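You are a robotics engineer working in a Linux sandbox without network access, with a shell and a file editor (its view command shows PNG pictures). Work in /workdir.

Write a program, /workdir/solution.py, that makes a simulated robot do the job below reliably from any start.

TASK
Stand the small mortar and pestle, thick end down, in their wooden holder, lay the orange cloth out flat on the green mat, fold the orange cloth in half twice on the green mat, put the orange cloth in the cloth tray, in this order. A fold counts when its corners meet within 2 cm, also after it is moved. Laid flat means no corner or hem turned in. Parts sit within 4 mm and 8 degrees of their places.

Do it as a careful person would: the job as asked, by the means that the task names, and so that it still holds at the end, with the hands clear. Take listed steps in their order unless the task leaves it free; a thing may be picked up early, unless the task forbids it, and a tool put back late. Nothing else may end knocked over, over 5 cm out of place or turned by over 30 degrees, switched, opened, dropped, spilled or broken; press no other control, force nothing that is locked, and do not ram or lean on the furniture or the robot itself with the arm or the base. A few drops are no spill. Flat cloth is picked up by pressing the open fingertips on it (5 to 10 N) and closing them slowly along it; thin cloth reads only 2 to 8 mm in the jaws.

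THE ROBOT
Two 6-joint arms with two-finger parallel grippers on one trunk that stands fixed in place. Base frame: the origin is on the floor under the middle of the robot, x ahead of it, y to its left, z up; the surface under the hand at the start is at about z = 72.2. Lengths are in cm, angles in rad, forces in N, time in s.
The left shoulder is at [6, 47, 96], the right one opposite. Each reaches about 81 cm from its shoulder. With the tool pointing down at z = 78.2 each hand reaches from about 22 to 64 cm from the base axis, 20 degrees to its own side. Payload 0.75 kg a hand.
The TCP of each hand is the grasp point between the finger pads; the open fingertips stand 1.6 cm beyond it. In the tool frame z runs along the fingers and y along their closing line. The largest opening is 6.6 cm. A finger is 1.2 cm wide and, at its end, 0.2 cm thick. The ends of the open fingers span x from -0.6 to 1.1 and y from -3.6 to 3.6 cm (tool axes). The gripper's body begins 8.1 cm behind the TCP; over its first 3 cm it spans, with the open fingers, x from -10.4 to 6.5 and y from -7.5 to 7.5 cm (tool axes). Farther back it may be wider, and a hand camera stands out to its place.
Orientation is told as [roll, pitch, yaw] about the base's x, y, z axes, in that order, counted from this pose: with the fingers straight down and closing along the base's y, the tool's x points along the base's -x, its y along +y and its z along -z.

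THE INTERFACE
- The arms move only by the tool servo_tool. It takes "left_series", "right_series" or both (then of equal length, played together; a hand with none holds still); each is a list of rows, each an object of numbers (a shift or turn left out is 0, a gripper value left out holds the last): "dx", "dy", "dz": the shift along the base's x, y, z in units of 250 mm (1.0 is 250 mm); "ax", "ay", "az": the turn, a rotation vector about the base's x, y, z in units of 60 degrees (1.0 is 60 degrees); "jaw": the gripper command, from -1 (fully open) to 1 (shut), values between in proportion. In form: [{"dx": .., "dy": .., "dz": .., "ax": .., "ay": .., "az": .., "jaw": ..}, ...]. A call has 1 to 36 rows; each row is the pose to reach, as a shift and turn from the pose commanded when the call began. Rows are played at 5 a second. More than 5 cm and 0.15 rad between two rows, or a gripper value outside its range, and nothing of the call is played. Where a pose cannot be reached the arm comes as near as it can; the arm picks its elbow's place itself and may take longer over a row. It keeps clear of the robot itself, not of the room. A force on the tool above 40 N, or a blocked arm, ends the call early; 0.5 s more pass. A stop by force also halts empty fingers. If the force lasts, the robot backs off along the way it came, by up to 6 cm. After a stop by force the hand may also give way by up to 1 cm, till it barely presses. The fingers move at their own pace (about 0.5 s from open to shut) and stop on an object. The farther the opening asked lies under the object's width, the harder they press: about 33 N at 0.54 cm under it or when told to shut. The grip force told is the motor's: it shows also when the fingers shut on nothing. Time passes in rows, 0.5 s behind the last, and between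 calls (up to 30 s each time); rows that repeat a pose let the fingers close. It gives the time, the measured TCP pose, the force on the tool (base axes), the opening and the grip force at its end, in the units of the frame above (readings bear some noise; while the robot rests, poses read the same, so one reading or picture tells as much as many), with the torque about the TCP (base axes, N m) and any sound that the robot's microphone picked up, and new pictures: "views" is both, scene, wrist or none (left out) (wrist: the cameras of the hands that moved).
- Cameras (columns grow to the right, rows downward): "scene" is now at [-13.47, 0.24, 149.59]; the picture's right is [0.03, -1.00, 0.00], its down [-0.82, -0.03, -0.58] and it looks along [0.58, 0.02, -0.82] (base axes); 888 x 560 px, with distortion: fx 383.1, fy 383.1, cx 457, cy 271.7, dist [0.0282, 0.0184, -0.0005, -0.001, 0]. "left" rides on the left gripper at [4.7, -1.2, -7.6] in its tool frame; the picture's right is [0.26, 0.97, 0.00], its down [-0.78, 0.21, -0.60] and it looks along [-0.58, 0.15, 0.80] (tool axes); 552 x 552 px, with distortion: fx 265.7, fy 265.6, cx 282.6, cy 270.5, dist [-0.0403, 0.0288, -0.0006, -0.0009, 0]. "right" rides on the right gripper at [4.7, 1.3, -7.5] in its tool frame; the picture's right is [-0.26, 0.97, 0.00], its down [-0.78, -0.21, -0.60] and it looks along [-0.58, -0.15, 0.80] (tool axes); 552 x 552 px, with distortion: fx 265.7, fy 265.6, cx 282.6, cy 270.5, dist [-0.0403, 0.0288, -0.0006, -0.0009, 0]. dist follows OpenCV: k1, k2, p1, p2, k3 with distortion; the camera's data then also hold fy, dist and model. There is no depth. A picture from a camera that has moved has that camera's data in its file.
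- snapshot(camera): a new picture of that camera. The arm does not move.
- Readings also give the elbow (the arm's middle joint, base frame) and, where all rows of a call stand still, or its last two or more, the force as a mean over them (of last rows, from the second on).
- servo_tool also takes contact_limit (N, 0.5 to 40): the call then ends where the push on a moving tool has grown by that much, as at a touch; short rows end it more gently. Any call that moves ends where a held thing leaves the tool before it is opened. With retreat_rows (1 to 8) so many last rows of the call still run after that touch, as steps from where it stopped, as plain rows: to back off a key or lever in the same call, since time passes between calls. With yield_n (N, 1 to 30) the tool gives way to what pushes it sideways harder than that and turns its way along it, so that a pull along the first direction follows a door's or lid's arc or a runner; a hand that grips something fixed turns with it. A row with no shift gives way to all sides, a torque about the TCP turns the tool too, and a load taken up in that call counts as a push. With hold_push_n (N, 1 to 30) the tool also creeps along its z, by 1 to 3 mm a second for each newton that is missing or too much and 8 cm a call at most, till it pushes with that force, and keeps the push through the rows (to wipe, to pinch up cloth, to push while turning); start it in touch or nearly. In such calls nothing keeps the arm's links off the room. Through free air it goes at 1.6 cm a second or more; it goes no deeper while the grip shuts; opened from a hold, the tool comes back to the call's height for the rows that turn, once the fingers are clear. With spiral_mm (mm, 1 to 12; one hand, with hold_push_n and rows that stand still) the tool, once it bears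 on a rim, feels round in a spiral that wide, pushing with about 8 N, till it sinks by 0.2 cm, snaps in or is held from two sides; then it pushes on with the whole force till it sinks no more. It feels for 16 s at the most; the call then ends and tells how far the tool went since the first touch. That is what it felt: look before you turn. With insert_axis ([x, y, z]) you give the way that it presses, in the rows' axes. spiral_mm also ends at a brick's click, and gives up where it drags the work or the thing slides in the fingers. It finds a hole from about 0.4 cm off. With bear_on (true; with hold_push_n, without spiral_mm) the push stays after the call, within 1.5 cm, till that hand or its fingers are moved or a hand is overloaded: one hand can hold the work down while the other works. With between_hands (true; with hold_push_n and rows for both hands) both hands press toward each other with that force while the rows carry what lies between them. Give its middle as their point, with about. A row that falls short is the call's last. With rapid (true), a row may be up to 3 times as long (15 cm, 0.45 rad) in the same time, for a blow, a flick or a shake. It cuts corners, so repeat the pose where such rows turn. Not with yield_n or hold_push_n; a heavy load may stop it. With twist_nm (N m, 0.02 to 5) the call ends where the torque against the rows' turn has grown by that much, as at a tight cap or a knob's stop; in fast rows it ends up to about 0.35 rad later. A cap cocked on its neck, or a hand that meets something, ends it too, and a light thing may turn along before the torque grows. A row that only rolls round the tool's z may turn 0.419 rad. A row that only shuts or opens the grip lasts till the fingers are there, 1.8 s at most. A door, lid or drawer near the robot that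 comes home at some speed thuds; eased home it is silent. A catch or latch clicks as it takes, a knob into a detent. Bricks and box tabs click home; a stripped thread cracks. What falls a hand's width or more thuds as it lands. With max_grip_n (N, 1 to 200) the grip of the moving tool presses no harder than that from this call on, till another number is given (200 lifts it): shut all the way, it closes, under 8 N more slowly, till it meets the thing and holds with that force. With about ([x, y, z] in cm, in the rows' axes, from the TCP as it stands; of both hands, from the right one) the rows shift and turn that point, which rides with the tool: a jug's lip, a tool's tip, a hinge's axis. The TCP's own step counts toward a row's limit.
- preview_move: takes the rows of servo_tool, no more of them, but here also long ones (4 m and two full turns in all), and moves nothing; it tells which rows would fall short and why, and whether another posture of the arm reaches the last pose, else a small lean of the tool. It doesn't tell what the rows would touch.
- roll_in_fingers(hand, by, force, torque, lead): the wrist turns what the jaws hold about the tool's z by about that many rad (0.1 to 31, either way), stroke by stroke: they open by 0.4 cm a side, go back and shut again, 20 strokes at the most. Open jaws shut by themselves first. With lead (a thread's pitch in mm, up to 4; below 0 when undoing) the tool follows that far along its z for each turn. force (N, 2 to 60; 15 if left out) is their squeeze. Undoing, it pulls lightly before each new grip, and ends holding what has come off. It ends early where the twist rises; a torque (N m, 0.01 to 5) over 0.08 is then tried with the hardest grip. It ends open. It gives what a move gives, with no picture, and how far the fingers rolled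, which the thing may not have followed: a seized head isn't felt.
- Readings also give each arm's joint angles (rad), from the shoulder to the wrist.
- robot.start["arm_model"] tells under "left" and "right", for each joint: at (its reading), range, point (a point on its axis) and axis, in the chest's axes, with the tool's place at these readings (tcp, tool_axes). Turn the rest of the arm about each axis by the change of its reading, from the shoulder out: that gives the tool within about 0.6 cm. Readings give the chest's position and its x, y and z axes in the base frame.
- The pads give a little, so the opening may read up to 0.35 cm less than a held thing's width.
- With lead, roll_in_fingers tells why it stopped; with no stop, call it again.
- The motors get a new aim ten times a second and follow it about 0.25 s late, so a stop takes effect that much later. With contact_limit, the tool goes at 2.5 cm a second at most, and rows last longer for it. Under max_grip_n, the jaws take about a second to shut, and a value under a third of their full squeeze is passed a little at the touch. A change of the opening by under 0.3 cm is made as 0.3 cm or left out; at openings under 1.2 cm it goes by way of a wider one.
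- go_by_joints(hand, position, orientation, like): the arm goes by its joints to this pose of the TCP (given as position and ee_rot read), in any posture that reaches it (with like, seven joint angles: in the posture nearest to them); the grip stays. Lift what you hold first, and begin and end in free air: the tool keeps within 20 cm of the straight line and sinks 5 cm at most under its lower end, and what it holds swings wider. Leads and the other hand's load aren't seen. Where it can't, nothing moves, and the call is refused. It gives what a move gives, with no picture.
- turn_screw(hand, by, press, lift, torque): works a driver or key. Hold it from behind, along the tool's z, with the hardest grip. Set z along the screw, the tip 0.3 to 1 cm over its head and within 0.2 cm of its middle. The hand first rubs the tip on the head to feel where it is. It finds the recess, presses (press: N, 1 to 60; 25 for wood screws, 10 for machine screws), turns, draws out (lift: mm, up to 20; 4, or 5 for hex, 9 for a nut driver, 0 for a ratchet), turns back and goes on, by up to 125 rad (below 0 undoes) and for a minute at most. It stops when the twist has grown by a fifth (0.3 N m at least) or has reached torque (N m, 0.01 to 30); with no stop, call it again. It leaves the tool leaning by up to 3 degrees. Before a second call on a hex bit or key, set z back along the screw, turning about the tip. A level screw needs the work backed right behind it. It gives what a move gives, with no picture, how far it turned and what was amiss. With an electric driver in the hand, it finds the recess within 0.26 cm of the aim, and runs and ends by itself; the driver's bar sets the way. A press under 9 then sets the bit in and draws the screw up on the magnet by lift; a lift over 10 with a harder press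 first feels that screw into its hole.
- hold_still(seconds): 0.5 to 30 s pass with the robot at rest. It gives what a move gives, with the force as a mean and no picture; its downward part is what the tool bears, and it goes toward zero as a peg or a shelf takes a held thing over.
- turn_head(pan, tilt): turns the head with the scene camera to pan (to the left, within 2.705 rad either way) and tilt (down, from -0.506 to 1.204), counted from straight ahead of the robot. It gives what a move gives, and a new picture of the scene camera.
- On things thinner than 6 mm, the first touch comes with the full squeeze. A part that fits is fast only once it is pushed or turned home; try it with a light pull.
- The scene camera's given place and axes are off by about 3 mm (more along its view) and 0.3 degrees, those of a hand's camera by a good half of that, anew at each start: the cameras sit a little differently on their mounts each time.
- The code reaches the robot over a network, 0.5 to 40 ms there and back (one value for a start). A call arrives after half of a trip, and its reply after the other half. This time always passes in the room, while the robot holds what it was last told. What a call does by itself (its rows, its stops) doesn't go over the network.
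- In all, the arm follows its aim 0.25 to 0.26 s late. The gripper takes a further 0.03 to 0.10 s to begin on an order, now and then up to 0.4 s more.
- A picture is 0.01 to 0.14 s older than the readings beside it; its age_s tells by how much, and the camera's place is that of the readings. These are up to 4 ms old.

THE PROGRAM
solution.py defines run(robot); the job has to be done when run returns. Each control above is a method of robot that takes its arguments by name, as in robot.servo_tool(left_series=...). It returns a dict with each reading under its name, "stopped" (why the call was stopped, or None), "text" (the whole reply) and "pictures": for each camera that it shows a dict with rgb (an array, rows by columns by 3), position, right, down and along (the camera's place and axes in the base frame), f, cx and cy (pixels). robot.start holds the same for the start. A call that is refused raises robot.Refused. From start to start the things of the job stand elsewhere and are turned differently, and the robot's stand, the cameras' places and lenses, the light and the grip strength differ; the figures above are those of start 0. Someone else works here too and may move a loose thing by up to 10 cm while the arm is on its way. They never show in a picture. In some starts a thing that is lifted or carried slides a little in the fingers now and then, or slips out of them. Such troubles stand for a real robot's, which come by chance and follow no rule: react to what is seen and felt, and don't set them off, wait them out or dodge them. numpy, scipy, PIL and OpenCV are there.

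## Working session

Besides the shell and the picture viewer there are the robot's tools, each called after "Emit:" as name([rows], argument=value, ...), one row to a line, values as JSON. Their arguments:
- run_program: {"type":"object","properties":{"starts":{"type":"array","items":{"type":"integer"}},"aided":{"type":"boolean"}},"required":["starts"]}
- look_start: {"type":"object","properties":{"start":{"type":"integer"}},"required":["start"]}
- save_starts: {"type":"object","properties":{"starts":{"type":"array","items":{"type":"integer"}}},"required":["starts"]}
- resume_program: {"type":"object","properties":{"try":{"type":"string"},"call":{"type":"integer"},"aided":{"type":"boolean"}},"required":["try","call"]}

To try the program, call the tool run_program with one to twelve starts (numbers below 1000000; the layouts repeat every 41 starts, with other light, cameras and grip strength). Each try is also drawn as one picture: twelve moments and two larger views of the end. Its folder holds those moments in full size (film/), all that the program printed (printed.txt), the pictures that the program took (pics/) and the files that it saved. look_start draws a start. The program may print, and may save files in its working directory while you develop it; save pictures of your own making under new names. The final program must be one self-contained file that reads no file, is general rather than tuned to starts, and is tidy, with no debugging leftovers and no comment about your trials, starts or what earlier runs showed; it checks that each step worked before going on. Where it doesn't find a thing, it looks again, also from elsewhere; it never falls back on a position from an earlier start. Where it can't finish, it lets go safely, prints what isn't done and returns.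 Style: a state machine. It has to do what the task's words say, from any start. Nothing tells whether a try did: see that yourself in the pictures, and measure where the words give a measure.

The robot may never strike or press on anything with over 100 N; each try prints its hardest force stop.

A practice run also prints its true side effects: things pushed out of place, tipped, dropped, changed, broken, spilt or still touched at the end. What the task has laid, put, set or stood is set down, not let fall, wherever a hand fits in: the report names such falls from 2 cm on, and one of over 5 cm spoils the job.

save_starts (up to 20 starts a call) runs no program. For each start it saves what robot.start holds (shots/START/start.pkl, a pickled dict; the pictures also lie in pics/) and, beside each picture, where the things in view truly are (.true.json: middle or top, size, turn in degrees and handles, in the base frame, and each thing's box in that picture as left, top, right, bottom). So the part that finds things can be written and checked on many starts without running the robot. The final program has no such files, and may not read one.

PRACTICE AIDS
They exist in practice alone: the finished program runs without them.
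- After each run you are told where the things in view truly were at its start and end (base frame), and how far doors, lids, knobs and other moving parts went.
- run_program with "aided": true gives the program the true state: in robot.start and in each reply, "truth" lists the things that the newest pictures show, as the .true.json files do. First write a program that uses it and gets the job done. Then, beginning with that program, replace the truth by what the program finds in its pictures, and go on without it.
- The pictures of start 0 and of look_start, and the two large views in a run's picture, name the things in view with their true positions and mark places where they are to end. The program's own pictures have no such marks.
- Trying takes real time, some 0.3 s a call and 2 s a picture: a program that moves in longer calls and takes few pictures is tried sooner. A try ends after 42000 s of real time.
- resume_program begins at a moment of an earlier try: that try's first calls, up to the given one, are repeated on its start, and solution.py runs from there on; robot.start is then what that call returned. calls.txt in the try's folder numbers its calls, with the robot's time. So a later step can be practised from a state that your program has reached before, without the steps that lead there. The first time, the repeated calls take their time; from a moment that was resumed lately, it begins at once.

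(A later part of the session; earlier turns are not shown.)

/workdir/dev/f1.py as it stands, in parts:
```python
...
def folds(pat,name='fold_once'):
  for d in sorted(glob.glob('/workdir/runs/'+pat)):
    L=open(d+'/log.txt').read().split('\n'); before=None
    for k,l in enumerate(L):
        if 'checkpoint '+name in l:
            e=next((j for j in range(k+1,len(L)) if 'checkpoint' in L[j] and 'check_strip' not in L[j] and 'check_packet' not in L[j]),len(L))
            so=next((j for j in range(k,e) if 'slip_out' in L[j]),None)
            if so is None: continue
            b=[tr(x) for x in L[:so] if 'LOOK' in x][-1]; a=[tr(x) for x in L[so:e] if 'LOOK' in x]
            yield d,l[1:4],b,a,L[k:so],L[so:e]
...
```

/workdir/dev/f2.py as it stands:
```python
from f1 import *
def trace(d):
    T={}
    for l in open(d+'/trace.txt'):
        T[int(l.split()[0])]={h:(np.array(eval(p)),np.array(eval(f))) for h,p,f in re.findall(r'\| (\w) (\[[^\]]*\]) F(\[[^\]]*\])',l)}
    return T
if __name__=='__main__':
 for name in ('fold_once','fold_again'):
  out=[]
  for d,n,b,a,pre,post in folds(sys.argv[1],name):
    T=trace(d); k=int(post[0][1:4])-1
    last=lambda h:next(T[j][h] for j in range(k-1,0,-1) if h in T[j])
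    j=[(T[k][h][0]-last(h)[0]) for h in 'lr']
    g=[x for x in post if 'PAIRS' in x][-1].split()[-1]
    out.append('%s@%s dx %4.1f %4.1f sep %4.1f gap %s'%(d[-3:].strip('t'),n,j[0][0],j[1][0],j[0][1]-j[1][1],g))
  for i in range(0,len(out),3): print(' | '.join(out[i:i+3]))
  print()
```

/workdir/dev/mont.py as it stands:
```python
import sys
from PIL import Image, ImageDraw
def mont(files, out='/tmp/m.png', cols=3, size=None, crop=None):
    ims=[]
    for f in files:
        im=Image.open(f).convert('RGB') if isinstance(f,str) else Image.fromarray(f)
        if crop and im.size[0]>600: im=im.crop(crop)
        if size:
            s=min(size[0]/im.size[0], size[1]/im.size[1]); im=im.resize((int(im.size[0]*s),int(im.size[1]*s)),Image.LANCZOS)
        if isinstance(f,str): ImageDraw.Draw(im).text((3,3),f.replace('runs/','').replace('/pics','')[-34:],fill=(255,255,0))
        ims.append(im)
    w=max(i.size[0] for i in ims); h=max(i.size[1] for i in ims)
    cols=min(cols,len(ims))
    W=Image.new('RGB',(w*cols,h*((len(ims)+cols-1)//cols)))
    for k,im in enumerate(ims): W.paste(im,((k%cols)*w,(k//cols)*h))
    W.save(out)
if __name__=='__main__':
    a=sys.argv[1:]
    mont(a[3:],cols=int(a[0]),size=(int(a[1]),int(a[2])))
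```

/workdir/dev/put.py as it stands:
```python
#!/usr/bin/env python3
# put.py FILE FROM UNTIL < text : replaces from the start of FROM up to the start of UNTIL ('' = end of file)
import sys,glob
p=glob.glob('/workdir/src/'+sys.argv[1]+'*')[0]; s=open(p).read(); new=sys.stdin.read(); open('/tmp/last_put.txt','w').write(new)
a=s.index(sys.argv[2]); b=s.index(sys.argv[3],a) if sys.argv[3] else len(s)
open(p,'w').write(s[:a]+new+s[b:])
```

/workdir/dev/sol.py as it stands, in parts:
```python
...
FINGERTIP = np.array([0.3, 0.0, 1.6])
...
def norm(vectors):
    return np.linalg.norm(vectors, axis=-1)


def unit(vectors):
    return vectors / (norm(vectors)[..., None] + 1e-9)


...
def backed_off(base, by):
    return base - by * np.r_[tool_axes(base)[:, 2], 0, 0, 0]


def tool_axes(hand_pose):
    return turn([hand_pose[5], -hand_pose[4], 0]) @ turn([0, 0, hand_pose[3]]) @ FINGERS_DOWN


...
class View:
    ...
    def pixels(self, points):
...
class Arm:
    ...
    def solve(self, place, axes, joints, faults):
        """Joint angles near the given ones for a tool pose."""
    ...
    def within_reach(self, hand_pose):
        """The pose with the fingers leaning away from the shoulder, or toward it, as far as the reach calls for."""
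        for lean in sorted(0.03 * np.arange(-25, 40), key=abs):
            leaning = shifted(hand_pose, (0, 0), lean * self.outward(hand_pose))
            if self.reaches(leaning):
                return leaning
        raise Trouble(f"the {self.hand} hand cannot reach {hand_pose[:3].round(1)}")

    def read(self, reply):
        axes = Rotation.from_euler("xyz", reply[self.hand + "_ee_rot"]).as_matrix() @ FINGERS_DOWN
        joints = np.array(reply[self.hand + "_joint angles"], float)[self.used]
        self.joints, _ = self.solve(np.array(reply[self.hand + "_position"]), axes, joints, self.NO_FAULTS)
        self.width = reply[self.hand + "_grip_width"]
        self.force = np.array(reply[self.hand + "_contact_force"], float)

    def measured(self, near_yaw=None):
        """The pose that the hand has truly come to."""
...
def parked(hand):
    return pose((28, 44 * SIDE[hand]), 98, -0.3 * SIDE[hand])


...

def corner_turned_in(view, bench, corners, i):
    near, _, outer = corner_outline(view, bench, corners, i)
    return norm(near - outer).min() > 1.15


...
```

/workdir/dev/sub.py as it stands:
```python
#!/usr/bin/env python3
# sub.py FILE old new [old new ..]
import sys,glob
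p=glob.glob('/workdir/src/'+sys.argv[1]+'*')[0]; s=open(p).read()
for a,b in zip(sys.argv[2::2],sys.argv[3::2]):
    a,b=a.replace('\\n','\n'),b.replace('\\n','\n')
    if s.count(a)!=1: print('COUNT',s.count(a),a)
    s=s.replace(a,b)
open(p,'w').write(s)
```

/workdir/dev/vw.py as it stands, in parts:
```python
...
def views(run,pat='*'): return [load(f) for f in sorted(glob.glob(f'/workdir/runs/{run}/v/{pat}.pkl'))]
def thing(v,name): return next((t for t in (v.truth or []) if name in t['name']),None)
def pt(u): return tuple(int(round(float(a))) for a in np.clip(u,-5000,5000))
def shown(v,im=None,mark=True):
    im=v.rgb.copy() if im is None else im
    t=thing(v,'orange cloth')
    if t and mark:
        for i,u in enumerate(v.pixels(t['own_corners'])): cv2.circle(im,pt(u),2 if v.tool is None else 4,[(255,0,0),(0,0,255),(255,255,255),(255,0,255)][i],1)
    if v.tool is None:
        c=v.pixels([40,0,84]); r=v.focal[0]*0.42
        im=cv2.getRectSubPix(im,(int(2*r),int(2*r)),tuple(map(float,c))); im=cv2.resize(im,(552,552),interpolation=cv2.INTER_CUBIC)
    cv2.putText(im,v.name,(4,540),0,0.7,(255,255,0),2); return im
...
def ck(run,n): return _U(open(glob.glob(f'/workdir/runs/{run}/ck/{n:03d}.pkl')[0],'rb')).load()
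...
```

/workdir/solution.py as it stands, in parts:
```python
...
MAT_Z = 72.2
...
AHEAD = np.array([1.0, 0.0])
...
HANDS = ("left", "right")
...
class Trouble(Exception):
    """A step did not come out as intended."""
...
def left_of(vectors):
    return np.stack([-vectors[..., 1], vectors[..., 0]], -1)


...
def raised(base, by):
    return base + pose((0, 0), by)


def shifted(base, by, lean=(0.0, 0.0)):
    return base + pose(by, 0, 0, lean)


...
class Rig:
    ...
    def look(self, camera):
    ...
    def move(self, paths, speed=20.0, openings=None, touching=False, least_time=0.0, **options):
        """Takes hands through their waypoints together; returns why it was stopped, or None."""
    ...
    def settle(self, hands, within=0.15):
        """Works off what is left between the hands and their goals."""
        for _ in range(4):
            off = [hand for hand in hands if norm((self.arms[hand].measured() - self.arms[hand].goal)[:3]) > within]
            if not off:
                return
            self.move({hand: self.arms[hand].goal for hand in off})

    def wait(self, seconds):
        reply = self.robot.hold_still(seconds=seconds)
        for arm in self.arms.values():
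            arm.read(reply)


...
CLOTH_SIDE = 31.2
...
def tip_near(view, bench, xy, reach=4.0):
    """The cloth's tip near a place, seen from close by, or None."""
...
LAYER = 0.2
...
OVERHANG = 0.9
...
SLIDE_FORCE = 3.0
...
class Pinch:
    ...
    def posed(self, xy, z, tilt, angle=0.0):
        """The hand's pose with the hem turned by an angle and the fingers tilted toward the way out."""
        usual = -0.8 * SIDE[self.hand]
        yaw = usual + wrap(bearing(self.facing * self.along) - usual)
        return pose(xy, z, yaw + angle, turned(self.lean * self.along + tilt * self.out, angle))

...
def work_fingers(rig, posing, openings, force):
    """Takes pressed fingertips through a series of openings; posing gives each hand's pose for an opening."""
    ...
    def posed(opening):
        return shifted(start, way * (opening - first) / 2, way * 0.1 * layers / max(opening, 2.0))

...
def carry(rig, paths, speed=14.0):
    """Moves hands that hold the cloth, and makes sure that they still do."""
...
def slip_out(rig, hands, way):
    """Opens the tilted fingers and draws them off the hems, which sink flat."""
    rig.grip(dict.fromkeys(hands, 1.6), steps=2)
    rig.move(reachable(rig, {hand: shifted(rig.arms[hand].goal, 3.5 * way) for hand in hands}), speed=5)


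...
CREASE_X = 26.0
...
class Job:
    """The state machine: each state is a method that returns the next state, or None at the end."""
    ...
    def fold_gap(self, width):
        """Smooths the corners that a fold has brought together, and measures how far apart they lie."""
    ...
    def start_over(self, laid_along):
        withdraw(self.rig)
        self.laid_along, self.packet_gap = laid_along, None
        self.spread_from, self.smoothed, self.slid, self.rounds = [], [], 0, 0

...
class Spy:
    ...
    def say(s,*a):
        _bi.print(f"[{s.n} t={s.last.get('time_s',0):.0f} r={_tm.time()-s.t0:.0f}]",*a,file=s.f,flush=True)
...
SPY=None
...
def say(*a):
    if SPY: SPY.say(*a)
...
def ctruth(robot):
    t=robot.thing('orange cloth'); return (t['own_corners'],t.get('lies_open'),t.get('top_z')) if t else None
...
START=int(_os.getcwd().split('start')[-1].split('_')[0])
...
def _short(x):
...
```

```bash
cd /workdir && python3 dev/seq.py '086*' | cut -c1-480; cd dev; python3 f2.py '086*'
```

```text
126 r=1437: sv r !the mortar is not where it was! sv r s !the mortar slipped out of the fingers! sv s r s 26 D 39 S 87 M@256 97 M@268 99 F1@290 [1.9/3.0] [3.8/3.0] S 97 M@342 100 M@357 100 S 97 M@386 100 M@395 100 S S 100 M@430 100 M@444 99 F1@462 [2.3/2.0] [1.6/2.0] S CUT
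127 r=1707: sv r s r s 18 D 41 S !the cloth slipped out of the fingers! 36 S 75 S S 99 M@247 99 M@264 99 S S S 87 M@301 87 S S S 96 M@365 96 S S S 97 M@401 98 F1@414 [1.4/1.6] [2.1/1.6] S 44 S 35 S CUT
20 r=1526: sv r s r s 23 D 33 S 46 S 80 S 99 F1@236 [1.4/2.2] [2.4/2.2] S 41 S 31 S 58 S 59 S 45 D 48 S 46 S !the left hand cannot reach [59.5 -2.4 73.3! 66 D 61 S !the hands cannot slide the cloth from wher! 61 D 46 S CUT
21 r=1697: sv r s !the mortar slipped out of the fingers! sv s r s 23 D 44 S 41 S 79 S 99 M@257 99 F1@269 [2.6/2.5] [0.6/2.5] S 46 S 97 M@344 98 M@359 99 M@374 99 S S 97 M@409 98 M@433 100 M@453 100 S !the right hand cannot reach [60.9 -6.8 73.! !the right hand cannot reach [54.8 -6.3 76.! !the right hand cannot reach [54.8 -6.3 76.! !the right hand cannot reach [54.8 -6.3 76.! !the right hand cannot reach [54.8 -6.3 76.! !the right hand cannot reach [54.8 -6.3 76.! !the righ
22 r=1574: sv r s !the mortar is not where it was! sv s r s 23 D 43 S D 57 S !the cloth slipped out of the fingers! 43 S 99 M@271 100 S S 98 M@300 99 F1@306 [1.0/1.2] [0.4/1.2] F2@338 [2.3/3.0] D 52 S 43 S 95 M@430 98 M@444 98 F1@456 [1.4/2.2] [2.1/2.2] S CUT
23 r=1644: sv r s r r s 20 D 47 S 40 S 70 S S 96 F1@282 [1.8/2.3] [2.2/2.3] S 82 S 98 M@349 97 M@359 97 S S 94 M@383 95 M@398 95 S S S 94 M@433 99 M@461 100 F1@484 [1.3/1.9] [2.6/1.9] S CUT
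24 r=1953: sv r s r s 20 D 49 S 58 S 87 M@209 91 M@244 99 M@269 99 S S 95 M@298 98 F1@308 [1.8/1.6] [1.0/1.6] S 98 F1@360 [0.9/1.7] [1.8/1.7] S 77 S 69 S 98 F1@441 [0.8/0.5] [0.7/0.5] F2@473 [1.0/1.0] T@519 =0.9 H end
25 r=1347: sv r s !the mortar slipped out of the fingers! sv s !the mortar slipped out of the fingers! sv s !the mortar is not where it was! sv s r s 27 D 32 S 37 S !the left hand cannot reach [58.6 -2.9 73.3! 60 D 44 S 93 M@316 95 M@332 94 S 98 F1@366 [1.0/1.8] [1.6/1.8] S 99 M@418 98 F1@436 [1.5/1.3] [0.9/1.3] S CUT
26 r=1468: sv r s !the mortar is not where it was! sv r s r s 24 D 37 S D 42 S 49 S 97 M@288 98 F1@295 [1.3/1.7] [2.0/1.7] S 37 S 47 S 97 M@383 96 S S !the cloth is not where it was! 90 M@407 100 F1@433 [1.8/1.7] [0.6/1.7] S 99 M@479 100 S CUT
27 r=1435: sv r !the mortar slipped out of the fingers! sv r s r s 20 D !the cloth is not where it was! 23 D 37 S D 31 S D 33 S D 57 S 88 M@284 88 S 77 S S 98 M@348 100 S S 98 M@383 99 F1@395 [2.8/5.0] [5.2/5.0] S 98 M@443 100 S CUT
28 r=1559: sv r s r s 22 D 39 S 44 S 87 M@219 87 S S 99 F1@246 [0.9/0.6] [0.6/0.6] F2@286 [2.6/2.0] D 41 S 31 S 70 S S D 49 S D 34 S 40 S !the left hand cannot reach [60.2 -3.6 73.3! 55 D 41 S CUT
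29 r=1127: sv r s r s 21 D 37 S 48 S 96 M@212 96 S S S 96 M@252 99 F1@267 [0.7/0.6] [0.8/0.6] F2@299 [1.6/1.6] T@344 =1.9 H end
126@290 dx  0.1 -0.0 sep -0.1 gap 3.0 | 126@462 dx -0.0 -0.0 sep -0.0 gap 2.0 | 127@414 dx -0.0  0.1 sep -0.0 gap 1.6
20@236 dx  0.1  0.0 sep -0.2 gap 2.2 | 21@269 dx  0.1  0.0 sep -0.1 gap 2.5 | 22@306 dx -0.0 -0.1 sep  0.1 gap 1.2
22@456 dx  0.1  0.1 sep -0.1 gap 2.2 | 23@282 dx  0.0 -0.1 sep  0.0 gap 2.3 | 23@484 dx  0.1 -0.0 sep  0.0 gap 1.9
24@308 dx  0.1  0.1 sep -0.2 gap 1.6 | 24@360 dx  0.0  0.0 sep -0.1 gap 1.7 | 24@441 dx  0.0  0.0 sep -0.1 gap 0.5
25@366 dx -0.0  0.0 sep -0.0 gap 1.8 | 25@436 dx  0.0  0.0 sep -0.1 gap 1.3 | 26@295 dx -0.0 -0.0 sep -0.0 gap 1.7
26@433 dx  0.0  0.0 sep -0.0 gap 1.7 | 27@395 dx -0.2  0.0 sep  0.1 gap 5.0 | 28@246 dx  0.0 -0.0 sep  0.0 gap 0.6
29@267 dx  0.1  0.1 sep -0.1 gap 0.6

22@338 dx -0.0  0.1 sep  0.0 gap 3.0 | 24@473 dx  0.0  0.0 sep -0.1 gap 1.0 | 28@286 dx -0.0 -0.0 sep  0.0 gap 2.0
29@299 dx -0.0  0.1 sep -0.2 gap 1.6
```

```bash
cd /workdir/dev; python3 f1.py '086*'
```

```text
126 290 z0 [ 0.   0.   0.2 -0.2] L (-1.4  1.0) (-1.3  0.9) R ( 1.5  0.7) ( 2.1  0.2) tiperr ( 0.5 -0.0) ( 2.5  1.0) held [0.8 -0.4 -1.2] [0.7 0.7 -1.1] 1
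126 462 z0 [0.  1.4 1.5 0.8] L ( 2.0 -0.8) ( 1.9 -0.6) R ( 1.2  0.9) ( 1.3  0.6) tiperr ( 1.5  0.1) ( 0.9  0.3) held [1.6 -0.4 -1.0] [-0.2 0.6 -1.8] 1
127 414 z0 [ 0.   0.4  0.2 -0.2] L (-0.6 -1.1) ( 0.5 -0.6) R ( 1.0  1.2) ( 1.3  0.9) tiperr ( 0.2 -0.4) (-0.8 -0.2) held [1.6 -0.0 0.1] [0.7 -0.3 -1.4] 1
20 236 z0 [0.5 0.6 1.  0.1] L (-0.7 -0.6) ( 0.2 -0.1) R ( 1.4  1.3) ( 1.8  1.2) tiperr ( 0.8 -0.1) ( 0.2 -0.2) held [1.9 -0.3 0.6] [1.6 -0.0 -1.0] 1
21 269 z0 [0.  0.  0.6 1.1] L ( 1.8 -1.5) ( 2.1 -1.2) R ( 1.3  0.4) ( 1.5  0.3) tiperr (-0.6 -0.1) (-0.2 -0.0) held [0.9 0.4 -0.5] [2.4 0.6 -0.7] 2
22 306 z0 [0.  0.  1.7 0. ] L ( 0.6 -0.8) ( 0.7 -0.8) R (-1.1  1.2) ( 0.0  0.5) tiperr ( 0.8 -0.9) (-1.0  0.2) held [2.1 -0.0 -1.8] [0.4 -0.1 0.1] 1
22 456 z0 [0.1 0.  1.7 0. ] L ( 0.6 -0.7) ( 0.6 -0.7) R (-1.8  1.1) (-0.6  0.9) tiperr ( 0.9 -0.2) (-0.4 -0.0) held [1.5 0.1 -1.7] [2.0 -0.1 -0.3] 1
23 282 z0 [0. 1. 1. 0.] L ( 2.4 -0.4) ( 2.3 -0.3) R ( 1.4  0.9) ( 1.8  0.6) tiperr ( 0.1  0.1) (-0.2  0.5) held [0.5 0.2 -1.3] [1.4 0.1 -2.1] 1
23 484 z0 [ 1.3  0.3 -0.2  1.9] L (-1.0  0.4) (-0.7  0.4) R ( 1.2 -0.4) ( 1.8 -0.5) tiperr (-0.1  0.3) ( 1.2  0.3) held [0.1 0.2 -1.3] [0.9 -0.6 0.2] 1
24 308 z0 [0.2 0.  0.  0. ] L ( 1.2 -1.4) ( 1.2 -1.1) R (-0.1 -0.3) (-0.2 -0.2) tiperr (-0.4 -0.4) (-0.4  0.3) held [0.9 0.2 -1.5] [1.1 -0.1 -1.5] 1
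24 360 z0 [0.8 0.6 0.5 0. ] L ( 0.5 -0.6) ( 0.6 -0.5) R ( 1.0  0.5) ( 1.5  0.8) tiperr ( 0.2 -0.2) ( 0.5  0.3) held [0.9 -0.1 -1.9] [2.3 0.1 -0.4] 1
24 441 z0 [0.7 0.4 0.6 1. ] L (-0.3 -0.3) (-0.2 -0.4) R ( 0.3 -0.8) ( 0.1  0.1) tiperr ( 0.1  0.2) ( 0.1 -0.5) held [0.7 0.1 -1.4] [1.2 -0.2 -1.4] 1
25 366 z0 [ 0.5  0.5 -0.2  0.2] L ( 0.6 -1.0) ( 0.7 -0.5) R ( 1.4  0.0) ( 1.8  0.2) tiperr ( 0.1 -0.5) ( 0.0 -0.5) held [0.3 -0.2 -1.6] [1.4 -0.1 -0.9] 1
25 436 z0 [ 0.5  0.1 -0.2 -0.2] L ( 0.9 -0.7) ( 0.8 -0.8) R (-0.5  0.1) (-0.5  0.1) tiperr ( 0.3 -0.7) (-0.4 -0.5) held [1.8 -0.1 -1.3] [1.4 -0.2 -0.9] 1
26 295 z0 [0.  0.3 0.  0. ] L (-1.3 -0.6) (-1.1 -0.6) R (-1.6 -0.1) (-1.7 -0.1) tiperr ( 0.1  0.1) ( 0.2  0.0) held [1.4 -0.3 0.1] [1.3 0.1 -0.8] 1
26 433 z0 [0.  0.6 0.  0. ] L (-0.1 -1.6) ( 0.8 -1.1) R ( 0.3  0.0) ( 0.3  0.0) tiperr ( 0.0  0.0) ( 0.7 -0.1) held [0.2 -0.2 0.3] [2.2 0.1 -1.3] 1
27 395 z0 [0.9 0.  0.2 0.9] L (-1.3  1.3) (-1.2  1.6) R ( 4.8  0.5) ( 4.8  0.8) tiperr (-1.0  0.0) ( 1.8  2.1) held [1.3 0.6 -1.9] [1.9 -0.6 -1.7] 1
28 246 z0 [0.4 0.  0.9 0.1] L (-0.7  0.0) (-0.6 -0.1) R ( 0.0  0.7) ( 0.0  0.6) tiperr ( 0.7 -0.3) ( 0.6  0.1) held [1.7 -0.4 -1.2] [0.7 0.5 -1.2] 1
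29 267 z0 [0.3 0.6 1.8 0.1] L ( 0.2 -0.4) ( 0.2 -0.4) R (-0.4  0.3) (-0.5  0.3) tiperr ( 0.3 -0.6) (-0.4 -0.0) held [1.5 0.3 -1.9] [0.5 -0.2 -1.6] 1
```

```bash
cd /workdir; for s in 21 20 25; do n=$(grep -n "TROUBLE.*cannot reach" runs/086_start$s/log.txt | head -1 | cut -d: -f1); sed -n "$((n-4)),$((n+2))p" runs/086_start$s/log.txt | cut -c1-260; echo; done; grep -B3 "TROUBLE.*cloth slipped" runs/086_start{127,22}/log.txt | cut -c22-260
```

```text
[480 t=916 r=1565]   take_hems   [('P', 'l', [29.11, -4.81], [-0.03, -1.0], 0.06, 1), ('P', 'r', [56.79, -5.85], [-0.03, -1.0], -0.5, -1)] -> None 
[480 t=916 r=1565] checkpoint lay_from_side
[481 t=922 r=1577]   carry  -> None [('l', 0.14, (0, [0.9, 0.7, -0.4])), ('r', 0.19, (1, [-0.3, 0.7, -1.6]))]
[482 t=926 r=1588]   carry  -> None [('l', 0.12, (0, [0.9, 0.7, -0.3])), ('r', 0.19, (1, [-0.4, 0.5, -1.2]))]
[484 t=927 r=1591] TROUBLE Trouble the right hand cannot reach [60.9 -6.8 73.3] @ lay_from_side drop_hems reachable within_reach
[485 t=927 r=1592] checkpoint recover
[487 t=930 r=1599] TROUBLE Trouble the right hand cannot reach [54.8 -6.3 76.1 -1.6  0.8 -0.1] @ recover clear_hands withdraw travel move commands joints_for

[390 t=702 r=1365]   take_hems   [('P', 'l', [32.65, -11.05], [-0.6, -0.8], 0.38, 1), ('P', 'r', [45.05, -20.43], [-0.6, -0.8], 0.06, -1)] -> None 
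[390 t=702 r=1365] checkpoint lay_from_side
[391 t=707 r=1376]   carry  -> None [('l', 0.16, (2, [-0.4, -2.2, -0.7])), ('r', 0.18, (1, [-0.4, -0.2, 0.2]))]
[392 t=711 r=1387]   carry  -> None [('l', 0.16, (2, [3.5, 1.6, -3.2])), ('r', 0.18, (1, [-0.3, -0.3, 0.1]))]
[394 t=712 r=1391] TROUBLE Trouble the left hand cannot reach [59.5 -2.4 73.3] @ lay_from_side drop_hems reachable within_reach
[395 t=712 r=1392] checkpoint recover
[398 t=720 r=1404] checkpoint judge_cloth

[280 t=351 r=508]   take_hems   [('P', 'l', [42.75, 8.48], [-0.64, 0.77], 0.45, -1), ('P', 'r', [36.37, 1.93], [-0.64, 0.77], 0.45, 1)] -> None 
[280 t=351 r=508] checkpoint lay_from_side
[281 t=356 r=524]   carry  -> None [('l', 0.26, (3, [-2.3, 0.0, 1.0])), ('r', 0.26, None)]
[282 t=360 r=538]   carry  -> None [('l', 0.26, (3, [-1.3, 1.1, -1.2])), ('r', 0.26, None)]
[284 t=361 r=543] TROUBLE Trouble the left hand cannot reach [58.6 -2.9 73.3] @ lay_from_side drop_hems reachable within_reach
[285 t=361 r=544] checkpoint recover
[288 t=369 r=559] checkpoint judge_cloth

.txt-[201 t=253 r=335] checkpoint lay_from_side
.txt-[202 t=258 r=346]   carry  -> None [('l', 0.29, (3, [-1.5, 0.0, -1.4])), ('r', 0.14, (1, [0.4, 0.3, 1.3]))]
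.txt-[203 t=263 r=359] STOPPED stopped in row 19 (right hand): the held thing left the tool; the commanded pose is now the measured one
.txt:[203 t=263 r=359] TROUBLE Trouble the cloth slipped out of the fingers @ lay_from_side carry

txt-[245 t=319 r=455] checkpoint lay_from_side
txt-[246 t=324 r=470]   carry  -> None [('l', 0.2, (2, [1.6, 0.2, 0.0])), ('r', 0.17, None)]
txt-[247 t=328 r=482] STOPPED stopped in row 16 (right hand): the held thing left the tool; the commanded pose is now the measured one
txt:[247 t=328 r=482] TROUBLE Trouble the cloth slipped out of the fingers @ lay_from_side carry
```

```bash
cd /workdir/dev; cat f3.py t4.py; python3 f3.py '086*' | cut -c1-200
```

```text
from f1 import *
args=[]
for d in sorted(glob.glob('/workdir/runs/'+sys.argv[1])):
    L=open(d+'/log.txt').read().split('\n'); cks=[k for k,l in enumerate(L) if 'checkpoint' in l]; ns=[]
    for p,k,e in zip(cks,cks[1:],cks[2:]):
        if 'smooth' in L[p] and 'judge' in L[k] and 'centre' not in L[e]:
            look=L[k+1]; m=re.search(r', ([\d.]+), [\d.]+\)$',look)
            if float(m[1])<0.95: continue
            t=eval(next(x for x in L[k:e] if 'tucks_of' in x).split('->')[1].replace('..','[]'))
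            print(d[-3:],look[1:4],m[1],re.search(r'\[\[.*?\]\]',look)[0],[(np.round(a[0]).astype(int).tolist(),a[2]) for a in t],[re.search(r'(\d) -> (\w)',x).groups() for x in L[k:e] if 'corner_turned' in x]); ns.append(look[1:4])
    if ns: args.append(d.split('/')[-1]+':'+','.join(ns))
open('/tmp/args','w').write(' '.join(args))
from top import *
ims=[]
for a in sys.argv[2:]:
    r,ns=a.split(':')
    for n in ns.split(','):
        v=views(r,f'{int(n):03d}_scene')[0]; im,f=topview(v,centre(v),(20,20),float(sys.argv[1])); cv2.putText(im,v.name[4:],(2,12),0,0.45,(255,255,0),1); ims.append(im)
mont(ims,cols=6)
126 268 0.97 [[31.23, 29.4, 31.96, 31.25], [-0.36, -1.07, -0.29, -0.58]] [([60, 15], 1.71), ([53, 15], 1.29), ([46, 16], 0.88)] []
126 354 1.0 [[31.52, 31.19, 31.74, 31.39], [-1.5, -0.04, -0.05, -0.63]] [([26, -18], 1.5)] [('0', 'T')]
126 369 1.0 [[31.56, 31.28, 31.8, 31.43], [-1.29, -0.08, -0.05, -0.66]] [([27, -18], 1.5)] [('0', 'T')]
126 392 1.0 [[31.29, 31.2, 31.88, 31.58], [-0.4, -0.66, 0.15, -1.3]] [([28, 20], 1.5)] [('3', 'T')]
126 407 1.0 [[31.28, 31.33, 31.96, 31.53], [-0.37, -0.39, -0.02, -1.33]] [([27, 20], 1.5)] [('3', 'T')]
126 441 1.0 [[31.43, 31.07, 31.7, 31.47], [-1.04, -0.01, -1.26, -0.36]] [([57, 14], 1.5)] [('2', 'T')]
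127 261 0.99 [[31.22, 31.0, 31.23, 31.42], [-0.24, -0.53, -0.15, -0.29]] [([59, -20], 1.5)] [('1', 'T')]
127 272 0.99 [[31.35, 30.81, 31.18, 31.4], [-0.28, -0.56, -0.05, -0.29]] [([59, -20], 1.5)] [('1', 'T')]
127 375 0.96 [[31.72, 29.08, 31.4, 31.76], [-0.59, -0.35, -1.05, -0.97]] [([59, 8], 1.98), ([52, 9], 1.38)] []
t21 359 0.98 [[32.13, 31.48, 31.28, 31.71], [-2.58, -0.45, -0.87, -0.32]] [([24, -11], 2.58)] []
t21 371 0.99 [[31.96, 31.57, 31.47, 31.79], [-1.6, -0.5, -0.91, -0.2]] [([26, -13], 1.6)] [('0', 'T')]
t21 386 0.99 [[31.97, 31.58, 31.61, 31.78], [-1.7, -0.5, -1.03, -0.25]] [([26, -14], 1.7)] [('0', 'T')]
t21 430 0.98 [[31.72, 31.34, 32.12, 31.79], [-0.45, -0.75, -0.24, -1.82]] [([57, -8], 1.5), ([25, 25], 1.82)] [('1', 'T')]
t21 450 1.0 [[31.7, 31.31, 32.07, 31.87], [-0.51, -0.5, -0.31, -1.19]] [([58, -7], 1.5)] [('1', 'T')]
t21 470 1.0 [[31.7, 31.12, 32.04, 32.01], [-0.58, -0.43, -0.29, -0.81]] [([57, -7], 1.5)] [('1', 'T')]
t22 277 1.0 [[31.75, 31.35, 30.92, 31.49], [-0.64, 0.0, -0.13, -2.13]] [([25, 22], 2.13)] [('3', 'T')]
t22 441 0.98 [[31.13, 31.13, 31.49, 31.46], [-1.25, -0.3, -0.39, -0.27]] [([27, -12], 1.5)] [('0', 'T')]
t23 356 0.97 [[31.07, 31.2, 31.04, 31.14], [-1.13, -0.26, -0.69, -0.47]] [([60, 17], 1.5)] [('2', 'T')]
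t23 360 0.97 [[31.05, 31.21, 31.09, 31.13], [-1.11, -0.26, -0.75, -0.49]] [([60, 17], 1.5)] [('2', 'T')]
t23 395 0.95 [[30.25, 30.07, 31.54, 31.66], [-0.8, -0.2, -1.71, -0.74]] [([59, 16], 1.71)] [('2', 'T')]
t23 404 0.95 [[30.44, 29.75, 31.73, 31.73], [-0.85, -0.19, -1.8, -0.81]] [([59, 16], 1.8)] [('2', 'T')]
t23 458 0.99 [[31.54, 31.1, 31.58, 31.57], [-0.24, -1.37, -0.3, -1.37]] [([57, -10], 1.5), ([24, 20], 1.5)] [('1', 'T')]
t24 266 0.99 [[31.22, 30.45, 31.15, 31.2], [-0.81, -0.38, -0.11, -0.37]] [([58, 21], 1.5)] [('2', 'T')]
t24 275 0.99 [[31.18, 30.13, 31.25, 31.28], [-0.82, -0.36, -0.05, -0.43]] [([58, 21], 1.5)] [('2', 'T')]
t25 332 0.95 [[28.41, 29.73, 32.53, 31.22], [-0.29, -0.0, -0.58, -0.99]] [([26, -5], 1.66), ([26, -12], 2.59)] []
t26 393 0.96 [[30.61, 29.26, 31.5, 31.67], [-0.67, 0.46, -0.42, -0.63]] [([51, -15], 1.28), ([58, -15], 1.82)] []
t26 485 1.0 [[31.49, 31.44, 31.79, 31.18], [-0.65, -0.46, -1.64, -0.55]] [([63, 17], 1.64)] [('2', 'T')]
t27 360 1.0 [[31.72, 31.4, 31.36, 31.57], [-1.24, -0.36, -0.61, -0.5]] [([27, -12], 1.5)] [('0', 'T')]
t27 449 1.0 [[31.35, 31.34, 31.22, 31.67], [-1.28, 0.02, -0.52, -0.64]] [([29, -13], 1.5)] [('0', 'T')]
t29 226 0.96 [[31.42, 29.31, 30.78, 30.75], [-0.51, -0.49, -0.34, -1.79]] [([57, 21], 1.82), ([50, 21], 1.49), ([43, 20], 1.17), ([36, 20], 0.84)] []
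```

```bash
cd /workdir/dev; cat > t9.py <<'E'
# close views used by corner_turned_in
from vw import *
import re
ims=[]
for d in sorted(glob.glob('/workdir/runs/'+sys.argv[1])):
    for l in open(d+'/log.txt'):
        if 'corner_turned_in' in l and ('-> '+sys.argv[2]) in l:
            n=int(l[1:].split()[0]); c=np.array(eval(re.search(r'in +(\[.*?\])',l)[1])).reshape(4,2); i=int(re.search(r'(\d) ->',l)[1])
            v=views(d.split('/')[-1],f'{n:03d}_*')[0]; t=np.array(thing(v,'orange cloth')['own_corners']); t=t[norm(t[:,:2]-c[i]).argmin()]
            im=v.rgb.copy(); cv2.circle(im,pt(v.pixels(t)),2,(0,0,255),1)
            inward=unit(c.mean(0)-c[i]); u=v.pixels(np.r_[c[i]+1.5*inward,72.4])
            im=cv2.resize(cv2.getRectSubPix(im,(130,130),tuple(map(float,u))),(170,170),interpolation=cv2.INTER_CUBIC)
            cv2.putText(im,f"{d[-3:].strip('t')}@{n} z{t[2]-72.3:.1f} d{norm(t[:2]-c[i]):.1f}",(2,12),0,0.42,(255,255,255),1); ims.append(im)
mont(ims[:40],cols=8)
E
python3 t9.py '086*' T
```

```text
(no output)
```

View /tmp/m.png

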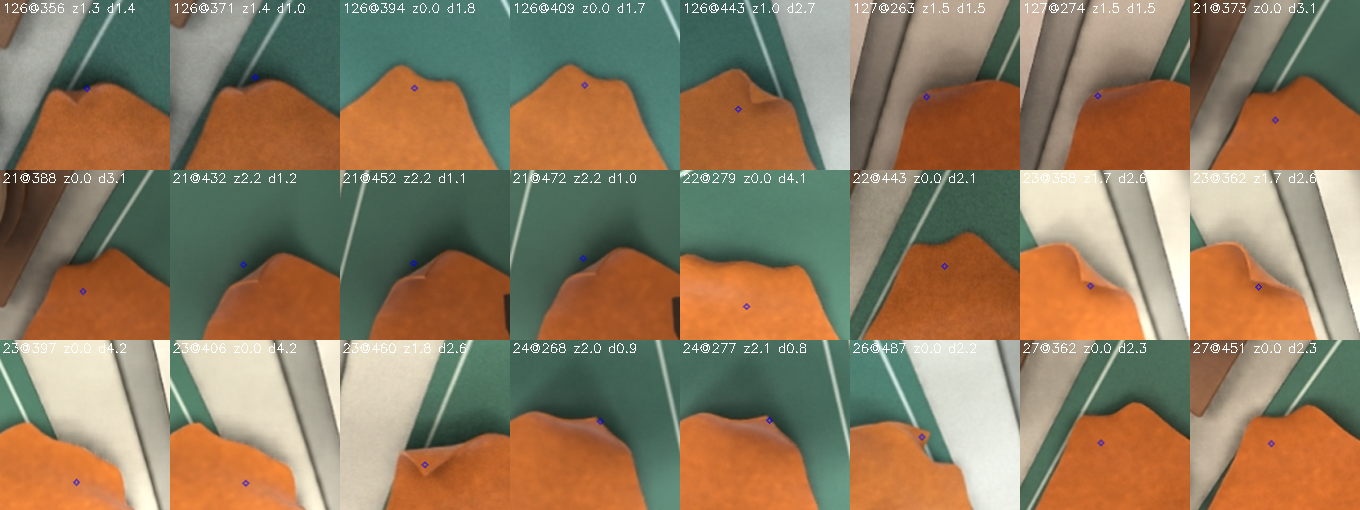

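```bash
cd /workdir/dev; python3 - <<'E'
from f1 import *
sk=[];n=0
for d in sorted(glob.glob('/workdir/runs/086*')):
    L=open(d+'/log.txt').read().split('\n')
    for a,b in zip(L,L[1:]):
        if ' iron ' in b:
            n+=1
            if a.split()[0]==b.split()[0]: sk.append(d[-3:].strip('t')+' '+' '.join(re.findall(r'\[[-\d., ]*\]',b)))
print(n,len(sk)); print(' | '.join(sk).replace(',',''))
for d in sorted(glob.glob('/workdir/runs/08[56]*')):
    L=open(d+'/log.txt').read().split('\n'); cks=[k for k,l in enumerate(L) if 'checkpoint' in l]
    for p,k,e,f in zip(cks,cks[1:],cks[2:],cks[3:]):
        if 'check_strip' in L[p] and 'spread' in L[k] and 'lay_from' in L[e]:
            th=[x for x in L[k:e] if 'take_hems' in x][0]; P=eval(re.search(r'\[\(.*\)\]',th)[0])
            c=[x for x in L[e:f] if 'carry' in x][0]
            print(d[-3:],L[k][1:4],[(q[1],np.round(q[2]).tolist(),np.round(q[3]).tolist()) for q in P],re.findall(r"\('\w', ([\d.]+)",c),L[f+1].split(',')[-2])
E
```

```text
143 12
126 [56.47 9.32] [0.79 0.61] | 126 [56.08 9.93] [0.78 0.62] | 127 [55.91 -4.33] [0.16 0.99] | 127 [56.51 -0.69] [0.16 0.99] | 23 [55.4 13.03] [0.76 0.66] | 23 [55.35 13.05] [0.75 0.66] | 28 [53.52 -13.93] [1.0 -0.06] | 28 [54.53 -7.66] [1.0 -0.06] | 28 [54.6 -1.33] [1.0 -0.06] | 28 [55.54 -1.38] [1.0 -0.06] | 28 [54.33 5.02] [1.0 -0.06] | 28 [56.54 4.89] [1.0 -0.06]
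100 300 [('l', [39.0, 21.0], [1.0, 0.0]), ('r', [39.0, -9.0], [1.0, 0.0])] ['0.18', '0.2']  0.4
124 369 [('l', [43.0, 19.0], [1.0, -0.0]), ('r', [40.0, -9.0], [1.0, -0.0])] ['0.18', '0.18']  0.99
124 477 [('l', [39.0, 22.0], [1.0, 0.0]), ('r', [41.0, -7.0], [1.0, 0.0])] ['0.22', '0.22']  0.98
t86 400 [('l', [42.0, 10.0], [1.0, 0.0]), ('r', [43.0, -18.0], [1.0, 0.0])] ['0.24', '0.2']  1.0
t86 462 [('l', [41.0, 10.0], [1.0, 0.0]), ('r', [43.0, -19.0], [1.0, 0.0])] ['0.2', '0.24']  0.98
t86 527 [('l', [41.0, 8.0], [1.0, 0.0]), ('r', [43.0, -20.0], [1.0, 0.0])] ['0.17', '0.22']  0.98
t94 430 [('l', [39.0, 20.0], [1.0, 0.0]), ('r', [42.0, -7.0], [1.0, 0.0])] ['0.18', '0.18']  0.97
t96 358 [('l', [39.0, 9.0], [1.0, 0.0]), ('r', [41.0, -17.0], [1.0, 0.0])] ['0.25', '0.18']  1.0
t96 419 [('l', [39.0, 11.0], [1.0, 0.0]), ('r', [40.0, -19.0], [1.0, 0.0])] ['0.18', '0.22']  0.98
t98 382 [('l', [42.0, 15.0], [1.0, 0.0]), ('r', [42.0, -14.0], [1.0, 0.0])] ['0.16', '0.26']  0.99
t98 456 [('l', [42.0, 15.0], [1.0, -0.0]), ('r', [39.0, -14.0], [1.0, -0.0])] ['0.26', '0.26']  0.39
t99 558 [('l', [40.0, 23.0], [1.0, 0.0]), ('r', [41.0, -7.0], [1.0, 0.0])] ['0.21', '0.18']  0.45
126 328 [('l', [42.0, 14.0], [1.0, 0.0]), ('r', [42.0, -9.0], [1.0, 0.0])] ['0.08', '0.17']  0.97
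127 452 [('l', [40.0, 9.0], [1.0, 0.0]), ('r', [42.0, -16.0], [1.0, 0.0])] ['0.22', '0.18']  0.44
t20 274 [('l', [41.0, 8.0], [1.0, 0.0]), ('r', [42.0, -17.0], [1.0, 0.0])] ['0.29', '0.18']  0.41
t21 308 [('l', [44.0, 18.0], [1.0, -0.0]), ('r', [40.0, -7.0], [1.0, -0.0])] ['0.31', '0.2']  0.46
t23 321 [('l', [40.0, 15.0], [1.0, 0.0]), ('r', [40.0, -11.0], [1.0, 0.0])] ['0.24', '0.17']  0.82
t24 346 [('l', [43.0, 21.0], [1.0, -0.0]), ('r', [40.0, -6.0], [1.0, -0.0])] ['0.17', '0.2']  0.98
t24 392 [('l', [41.0, 17.0], [1.0, 0.0]), ('r', [42.0, -9.0], [1.0, 0.0])] ['0.19', '0.96']  0.77
t25 404 [('l', [41.0, 14.0], [1.0, -0.0]), ('r', [41.0, -11.0], [1.0, -0.0])] ['0.23', '0.23']  0.99
t26 330 [('l', [43.0, 13.0], [1.0, -0.0]), ('r', [41.0, -13.0], [1.0, -0.0])] ['0.26', '0.18']  0.37
t26 465 [('l', [42.0, 17.0], [1.0, -0.0]), ('r', [41.0, -10.0], [1.0, -0.0])] ['0.16', '0.19']  0.99
t27 429 [('l', [41.0, 20.0], [1.0, 0.0]), ('r', [41.0, -6.0], [1.0, 0.0])] ['0.24', '0.24']  0.98
```

```bash
cd /workdir/dev; python3 - <<'E'
from vw import *
job,name=ck('086_start21',487)
a=job.rig.arms['right']; print(a.goal,a.measured(),a.joints,a.limits.T)
p=a.within_reach(backed_off(a.goal,8.7)); j=a.joints
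for s in np.linspace(0,1,6):
    q=a.goal+s*(p-a.goal); ax=tool_axes(q); j,m=a.solve(q[:3]-ax@FINGERTIP,ax,j,a.faults); print(q,j,round(m,2))
g=a.within_reach(parked('right'))
for s in np.linspace(0,1,6):
    q=p+s*(g-p); ax=tool_axes(q); j,m=a.solve(q[:3]-ax@FINGERTIP,ax,j,a.faults); print(q,j,round(m,2))
E
grep -n "go_by_joints" ../src/*.py
```

```text
Traceback (most recent call last):
  File "<stdin>", line 2, in <module>
  File "/workdir/dev/vw.py", line 24, in ck
    def ck(run,n): return _U(open(glob.glob(f'/workdir/runs/{run}/ck/{n:03d}.pkl')[0],'rb')).load()
                                  ~~~~~~~~~~~~~~~~~~~~~~~~~~~~~~~~~~~~~~~~~~~~~~~~^^^
IndexError: list index out of range
```

```bash
cd /workdir/dev; ls ../runs/086_start21/ck | tail -4; cat > /tmp/a.py <<'E'
import sys; sys.path.insert(0,'/workdir/dev')
from vw import *
job,name=ck('086_start21',int(sorted(os.listdir('../runs/086_start21/ck'))[-1][:3]))
a=job.rig.arms['right']; print(a.goal,a.measured(),a.joints,a.limits.T)
p=a.within_reach(backed_off(a.goal,8.7)); j=a.joints
for s in np.linspace(0,1,6):
    q=a.goal+s*(p-a.goal); ax=tool_axes(q); j,m=a.solve(q[:3]-ax@FINGERTIP,ax,j,a.faults); print(q,j,round(m,2))
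g=a.within_reach(parked('right'))
for s in np.linspace(0,1,6):
    q=p+s*(g-p); ax=tool_axes(q); j,m=a.solve(q[:3]-ax@FINGERTIP,ax,j,a.faults); print(q,j,round(m,2))
E
python3 /tmp/a.py
```

```text
518.pkl
521.pkl
523.pkl
525.pkl
[57.42 -6.79 73.3  -1.57  0.75 -0.13] [58.57 -6.67 74.89 -1.59  0.79 -0.11] [ 0.83  1.12  0.92 -0.91  0.81  3.03] [[-3.05 -1.82  0.03 -3.05 -1.83 -3.05]
 [ 3.05  1.22  3.11  3.05  2.2   3.05]]
[57.42 -6.79 73.3  -1.57  0.75 -0.13] [ 0.84  1.14  0.93 -0.88  0.82  3.01] 0.0
[56.24 -6.58 74.56 -1.57  0.75 -0.13] [ 0.86  1.08  1.   -0.89  0.83  3.03] 0.0
[55.05 -6.38 75.81 -1.57  0.75 -0.13] [ 0.88  1.03  1.06 -0.9   0.84  3.06] 0.0
[53.87 -6.18 77.07 -1.57  0.75 -0.13] [ 0.9   0.99  1.11 -0.9   0.85  3.07] 0.0
[52.68 -5.98 78.33 -1.57  0.75 -0.13] [ 0.92  0.94  1.15 -0.9   0.86  3.09] 0.0
[51.49 -5.78 79.59 -1.57  0.75 -0.13] [ 0.94  0.9   1.19 -0.89  0.88  3.1 ] 0.0
[51.49 -5.78 79.59 -1.57  0.75 -0.13] [ 0.94  0.9   1.19 -0.89  0.88  3.1 ] 0.0
[ 46.8  -13.42  83.27  -1.2    0.6   -0.1 ] [ 0.88  0.56  1.62 -0.75  0.77  2.63] 0.01
[ 42.1  -21.07  86.95  -0.82   0.45  -0.08] [ 0.78  0.27  1.91 -0.52  0.75  2.  ] 0.01
[ 37.4  -28.71  90.63  -0.45   0.3   -0.05] [ 0.64 -0.01  2.09 -0.27  0.84  1.29] 0.0
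[ 32.7  -36.36  94.32  -0.07   0.15  -0.03] [ 0.42 -0.25  2.19 -0.07  1.05  0.58] 0.0
[ 28.  -44.   98.    0.3   0.    0. ] [ 0.12 -0.42  2.2   0.03  1.34 -0.14] 0.0
```

```bash
cd /workdir; python3 dev/put.py 10 '    def joints_for' '    def reaches' <<'E'
    def joints_for(self, hand_pose, near):
        """Joint angles for a pose; only the wrist's roll may fall a little short of it."""
        axes = tool_axes(hand_pose)
        joints, miss = self.solve(hand_pose[:3] - axes @ FINGERTIP, axes, near, self.faults)
        possible = np.clip(joints, *(self.limits + (0.01, -0.01)).T)
        if miss > 0.3 or np.any(np.abs(joints - possible) > 0.01 + 0.3 * np.eye(6)[5]):
            raise Trouble(f"the {self.hand} hand cannot reach {hand_pose.round(1)}")
        return possible

E
python3 dev/sub.py 80 '        end_x = min(bench.mat[0] + MAT_HALF[0], NEAR_HEM_X + CLOTH_SIDE) - OVERHANG - 0.5\n' '        end_x = min(bench.mat[0] + MAT_HALF[0], NEAR_HEM_X + CLOTH_SIDE) - OVERHANG - 0.5\n        end_x = min(end_x, 6 + np.sqrt(LAYING_REACH ** 2 - (47 + abs(lane) - half_width) ** 2) - BITE - 1.4)\n' \
 '        lane = np.clip(-12, bench.mat[1] - 15, bench.mat[1] - 11) + norm(pinches[1].spot - middle)' '        half_width = norm(pinches[1].spot - middle)\n        lane = max(np.clip(-12, bench.mat[1] - 15, bench.mat[1] - 11) + half_width, min(0.0, 9 - half_width))' \
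 'CREASE_X = 26.0' 'LAYING_REACH = 67.5\nCREASE_X = 26.0'
cat > dev/e35.py <<'E'
# fold-1 release experiment
DEV_STATES=400; DEV_REAL=2300
VARIANTS=['low','pin','mid']
def tc(tag): say('TC',tag,ctruth(SPY)[0])
def fold(self, pinches, ahead):
    rig, layers = self.rig, pinches[0].layers
    self.nfold=getattr(self,'nfold',START)+1; var=VARIANTS[self.nfold%len(VARIANTS)]; say('VAR',var)
    middle = (pinches[0].spot + pinches[1].spot) / 2
    back = middle[0] - CREASE_X
    creases = np.array([pinch.spot - (back + (pinch.spot - middle) @ ahead) * ahead for pinch in pinches])
    def through(stations):
        paths = {pinch.hand: [] for pinch in pinches}
        for (pinch, crease), (gone, height, tilt) in product(zip(pinches, creases), stations):
            share = 1 - (pinch.overhang - OVERHANG) / np.hypot(gone, height)
            paths[pinch.hand].append(pinch.posed(crease + share * gone * ahead, MAT_Z + layers * LAYER + share * height, tilt))
        return paths
    def correct(reach):
        expected = [crease + pinch.tip - pinch.hem + CLOTH_SIDE / 2 * ahead for pinch, crease in zip(pinches, creases)]
        seen = [tip_near(rig.look(pinch.hand), self.bench, place, reach) for pinch, place in zip(pinches, expected)]
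        misses = np.array([tip - place for tip, place in zip(seen, expected) if tip is not None])
        say('SEEN',_short(seen))
        if not len(misses): return seen
        aside = (misses[0] if layers > 1 else misses.mean(0)) @ left_of(ahead)
        creases[:] += aside * left_of(ahead) + np.outer(misses @ ahead, ahead)
        return seen
    carry(rig, through([(back, 10.0, 0.0), (-2.5 - layers, 18.0, -0.1), (0.0, 13.5, -0.15)]), speed=10)
    correct(6.0); tc('look1')
    carry(rig, through([(4.0, 10.3, 0.15), (9.2, 5.8, 0.55), (11.5, 4.2, 0.6)]), speed=10)
    rig.wait(0.5)
    seen=correct(3.0); tc('look2')
    if var=='low':
        carry(rig, through([(14.2, 1.0, 0.8)]), speed=8); rig.settle(HANDS, 0.25); tc('held'); say('HANDS',_short([a.measured() for a in rig.arms.values()]))
        slip_out(rig, HANDS, ahead)
    elif var=='mid':
        carry(rig, through([(14.2, 0.6, 0.5)]), speed=8); rig.settle(HANDS, 0.25); tc('held'); say('HANDS',_short([a.measured() for a in rig.arms.values()]))
        g={h:rig.arms[h].goal for h in HANDS}
        rig.move({h:raised(shifted(g[h],2*np.cos(.5)*ahead),2*np.sin(.5)) for h in HANDS},openings=dict.fromkeys(HANDS,4.0),least_time=1.2)
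        rig.move({h:raised(shifted(rig.arms[h].goal,1*ahead),2) for h in HANDS},speed=8)
    else:
        carry(rig, through([(14.2, 0.8, 0.0)]), speed=8); rig.settle(HANDS, 0.25); tc('held'); say('HANDS',_short([a.measured() for a in rig.arms.values()]))
        g={h:raised(rig.arms[h].goal,-0.5) for h in HANDS}
        rig.move(g,touching=True)
        work_fingers(rig,{h:(lambda o,h=h:shifted(g[h],o/2*ahead,0.03*o*ahead)) for h in HANDS},np.linspace(0,3.6,8),SLIDE_FORCE)
        rig.move({h:raised(shifted(rig.arms[h].goal,-0.7*ahead),3) for h in HANDS},speed=8)
    tc('free')
    self.covered_corners = dict(zip((2, 1), seen[:3 - layers]))
Job.fold=fold
def check_strip(self):
    self.fold_gap(CLOTH_SIDE); tc('ironed')
    self.start_over(-AHEAD); return self.spread
Job.check_strip=check_strip
def lies_flat(self):
    t=self.tucks
    return not t or (len(t)<3 and max(x[2] for x in t)<1.8 and self.open_share>0.95)
Job.lies_flat=lies_flat
E
dev/b dev/e35.py; python3 -c "import ast;ast.parse(open('solution.py').read())"
```

```text
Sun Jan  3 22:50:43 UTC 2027
```

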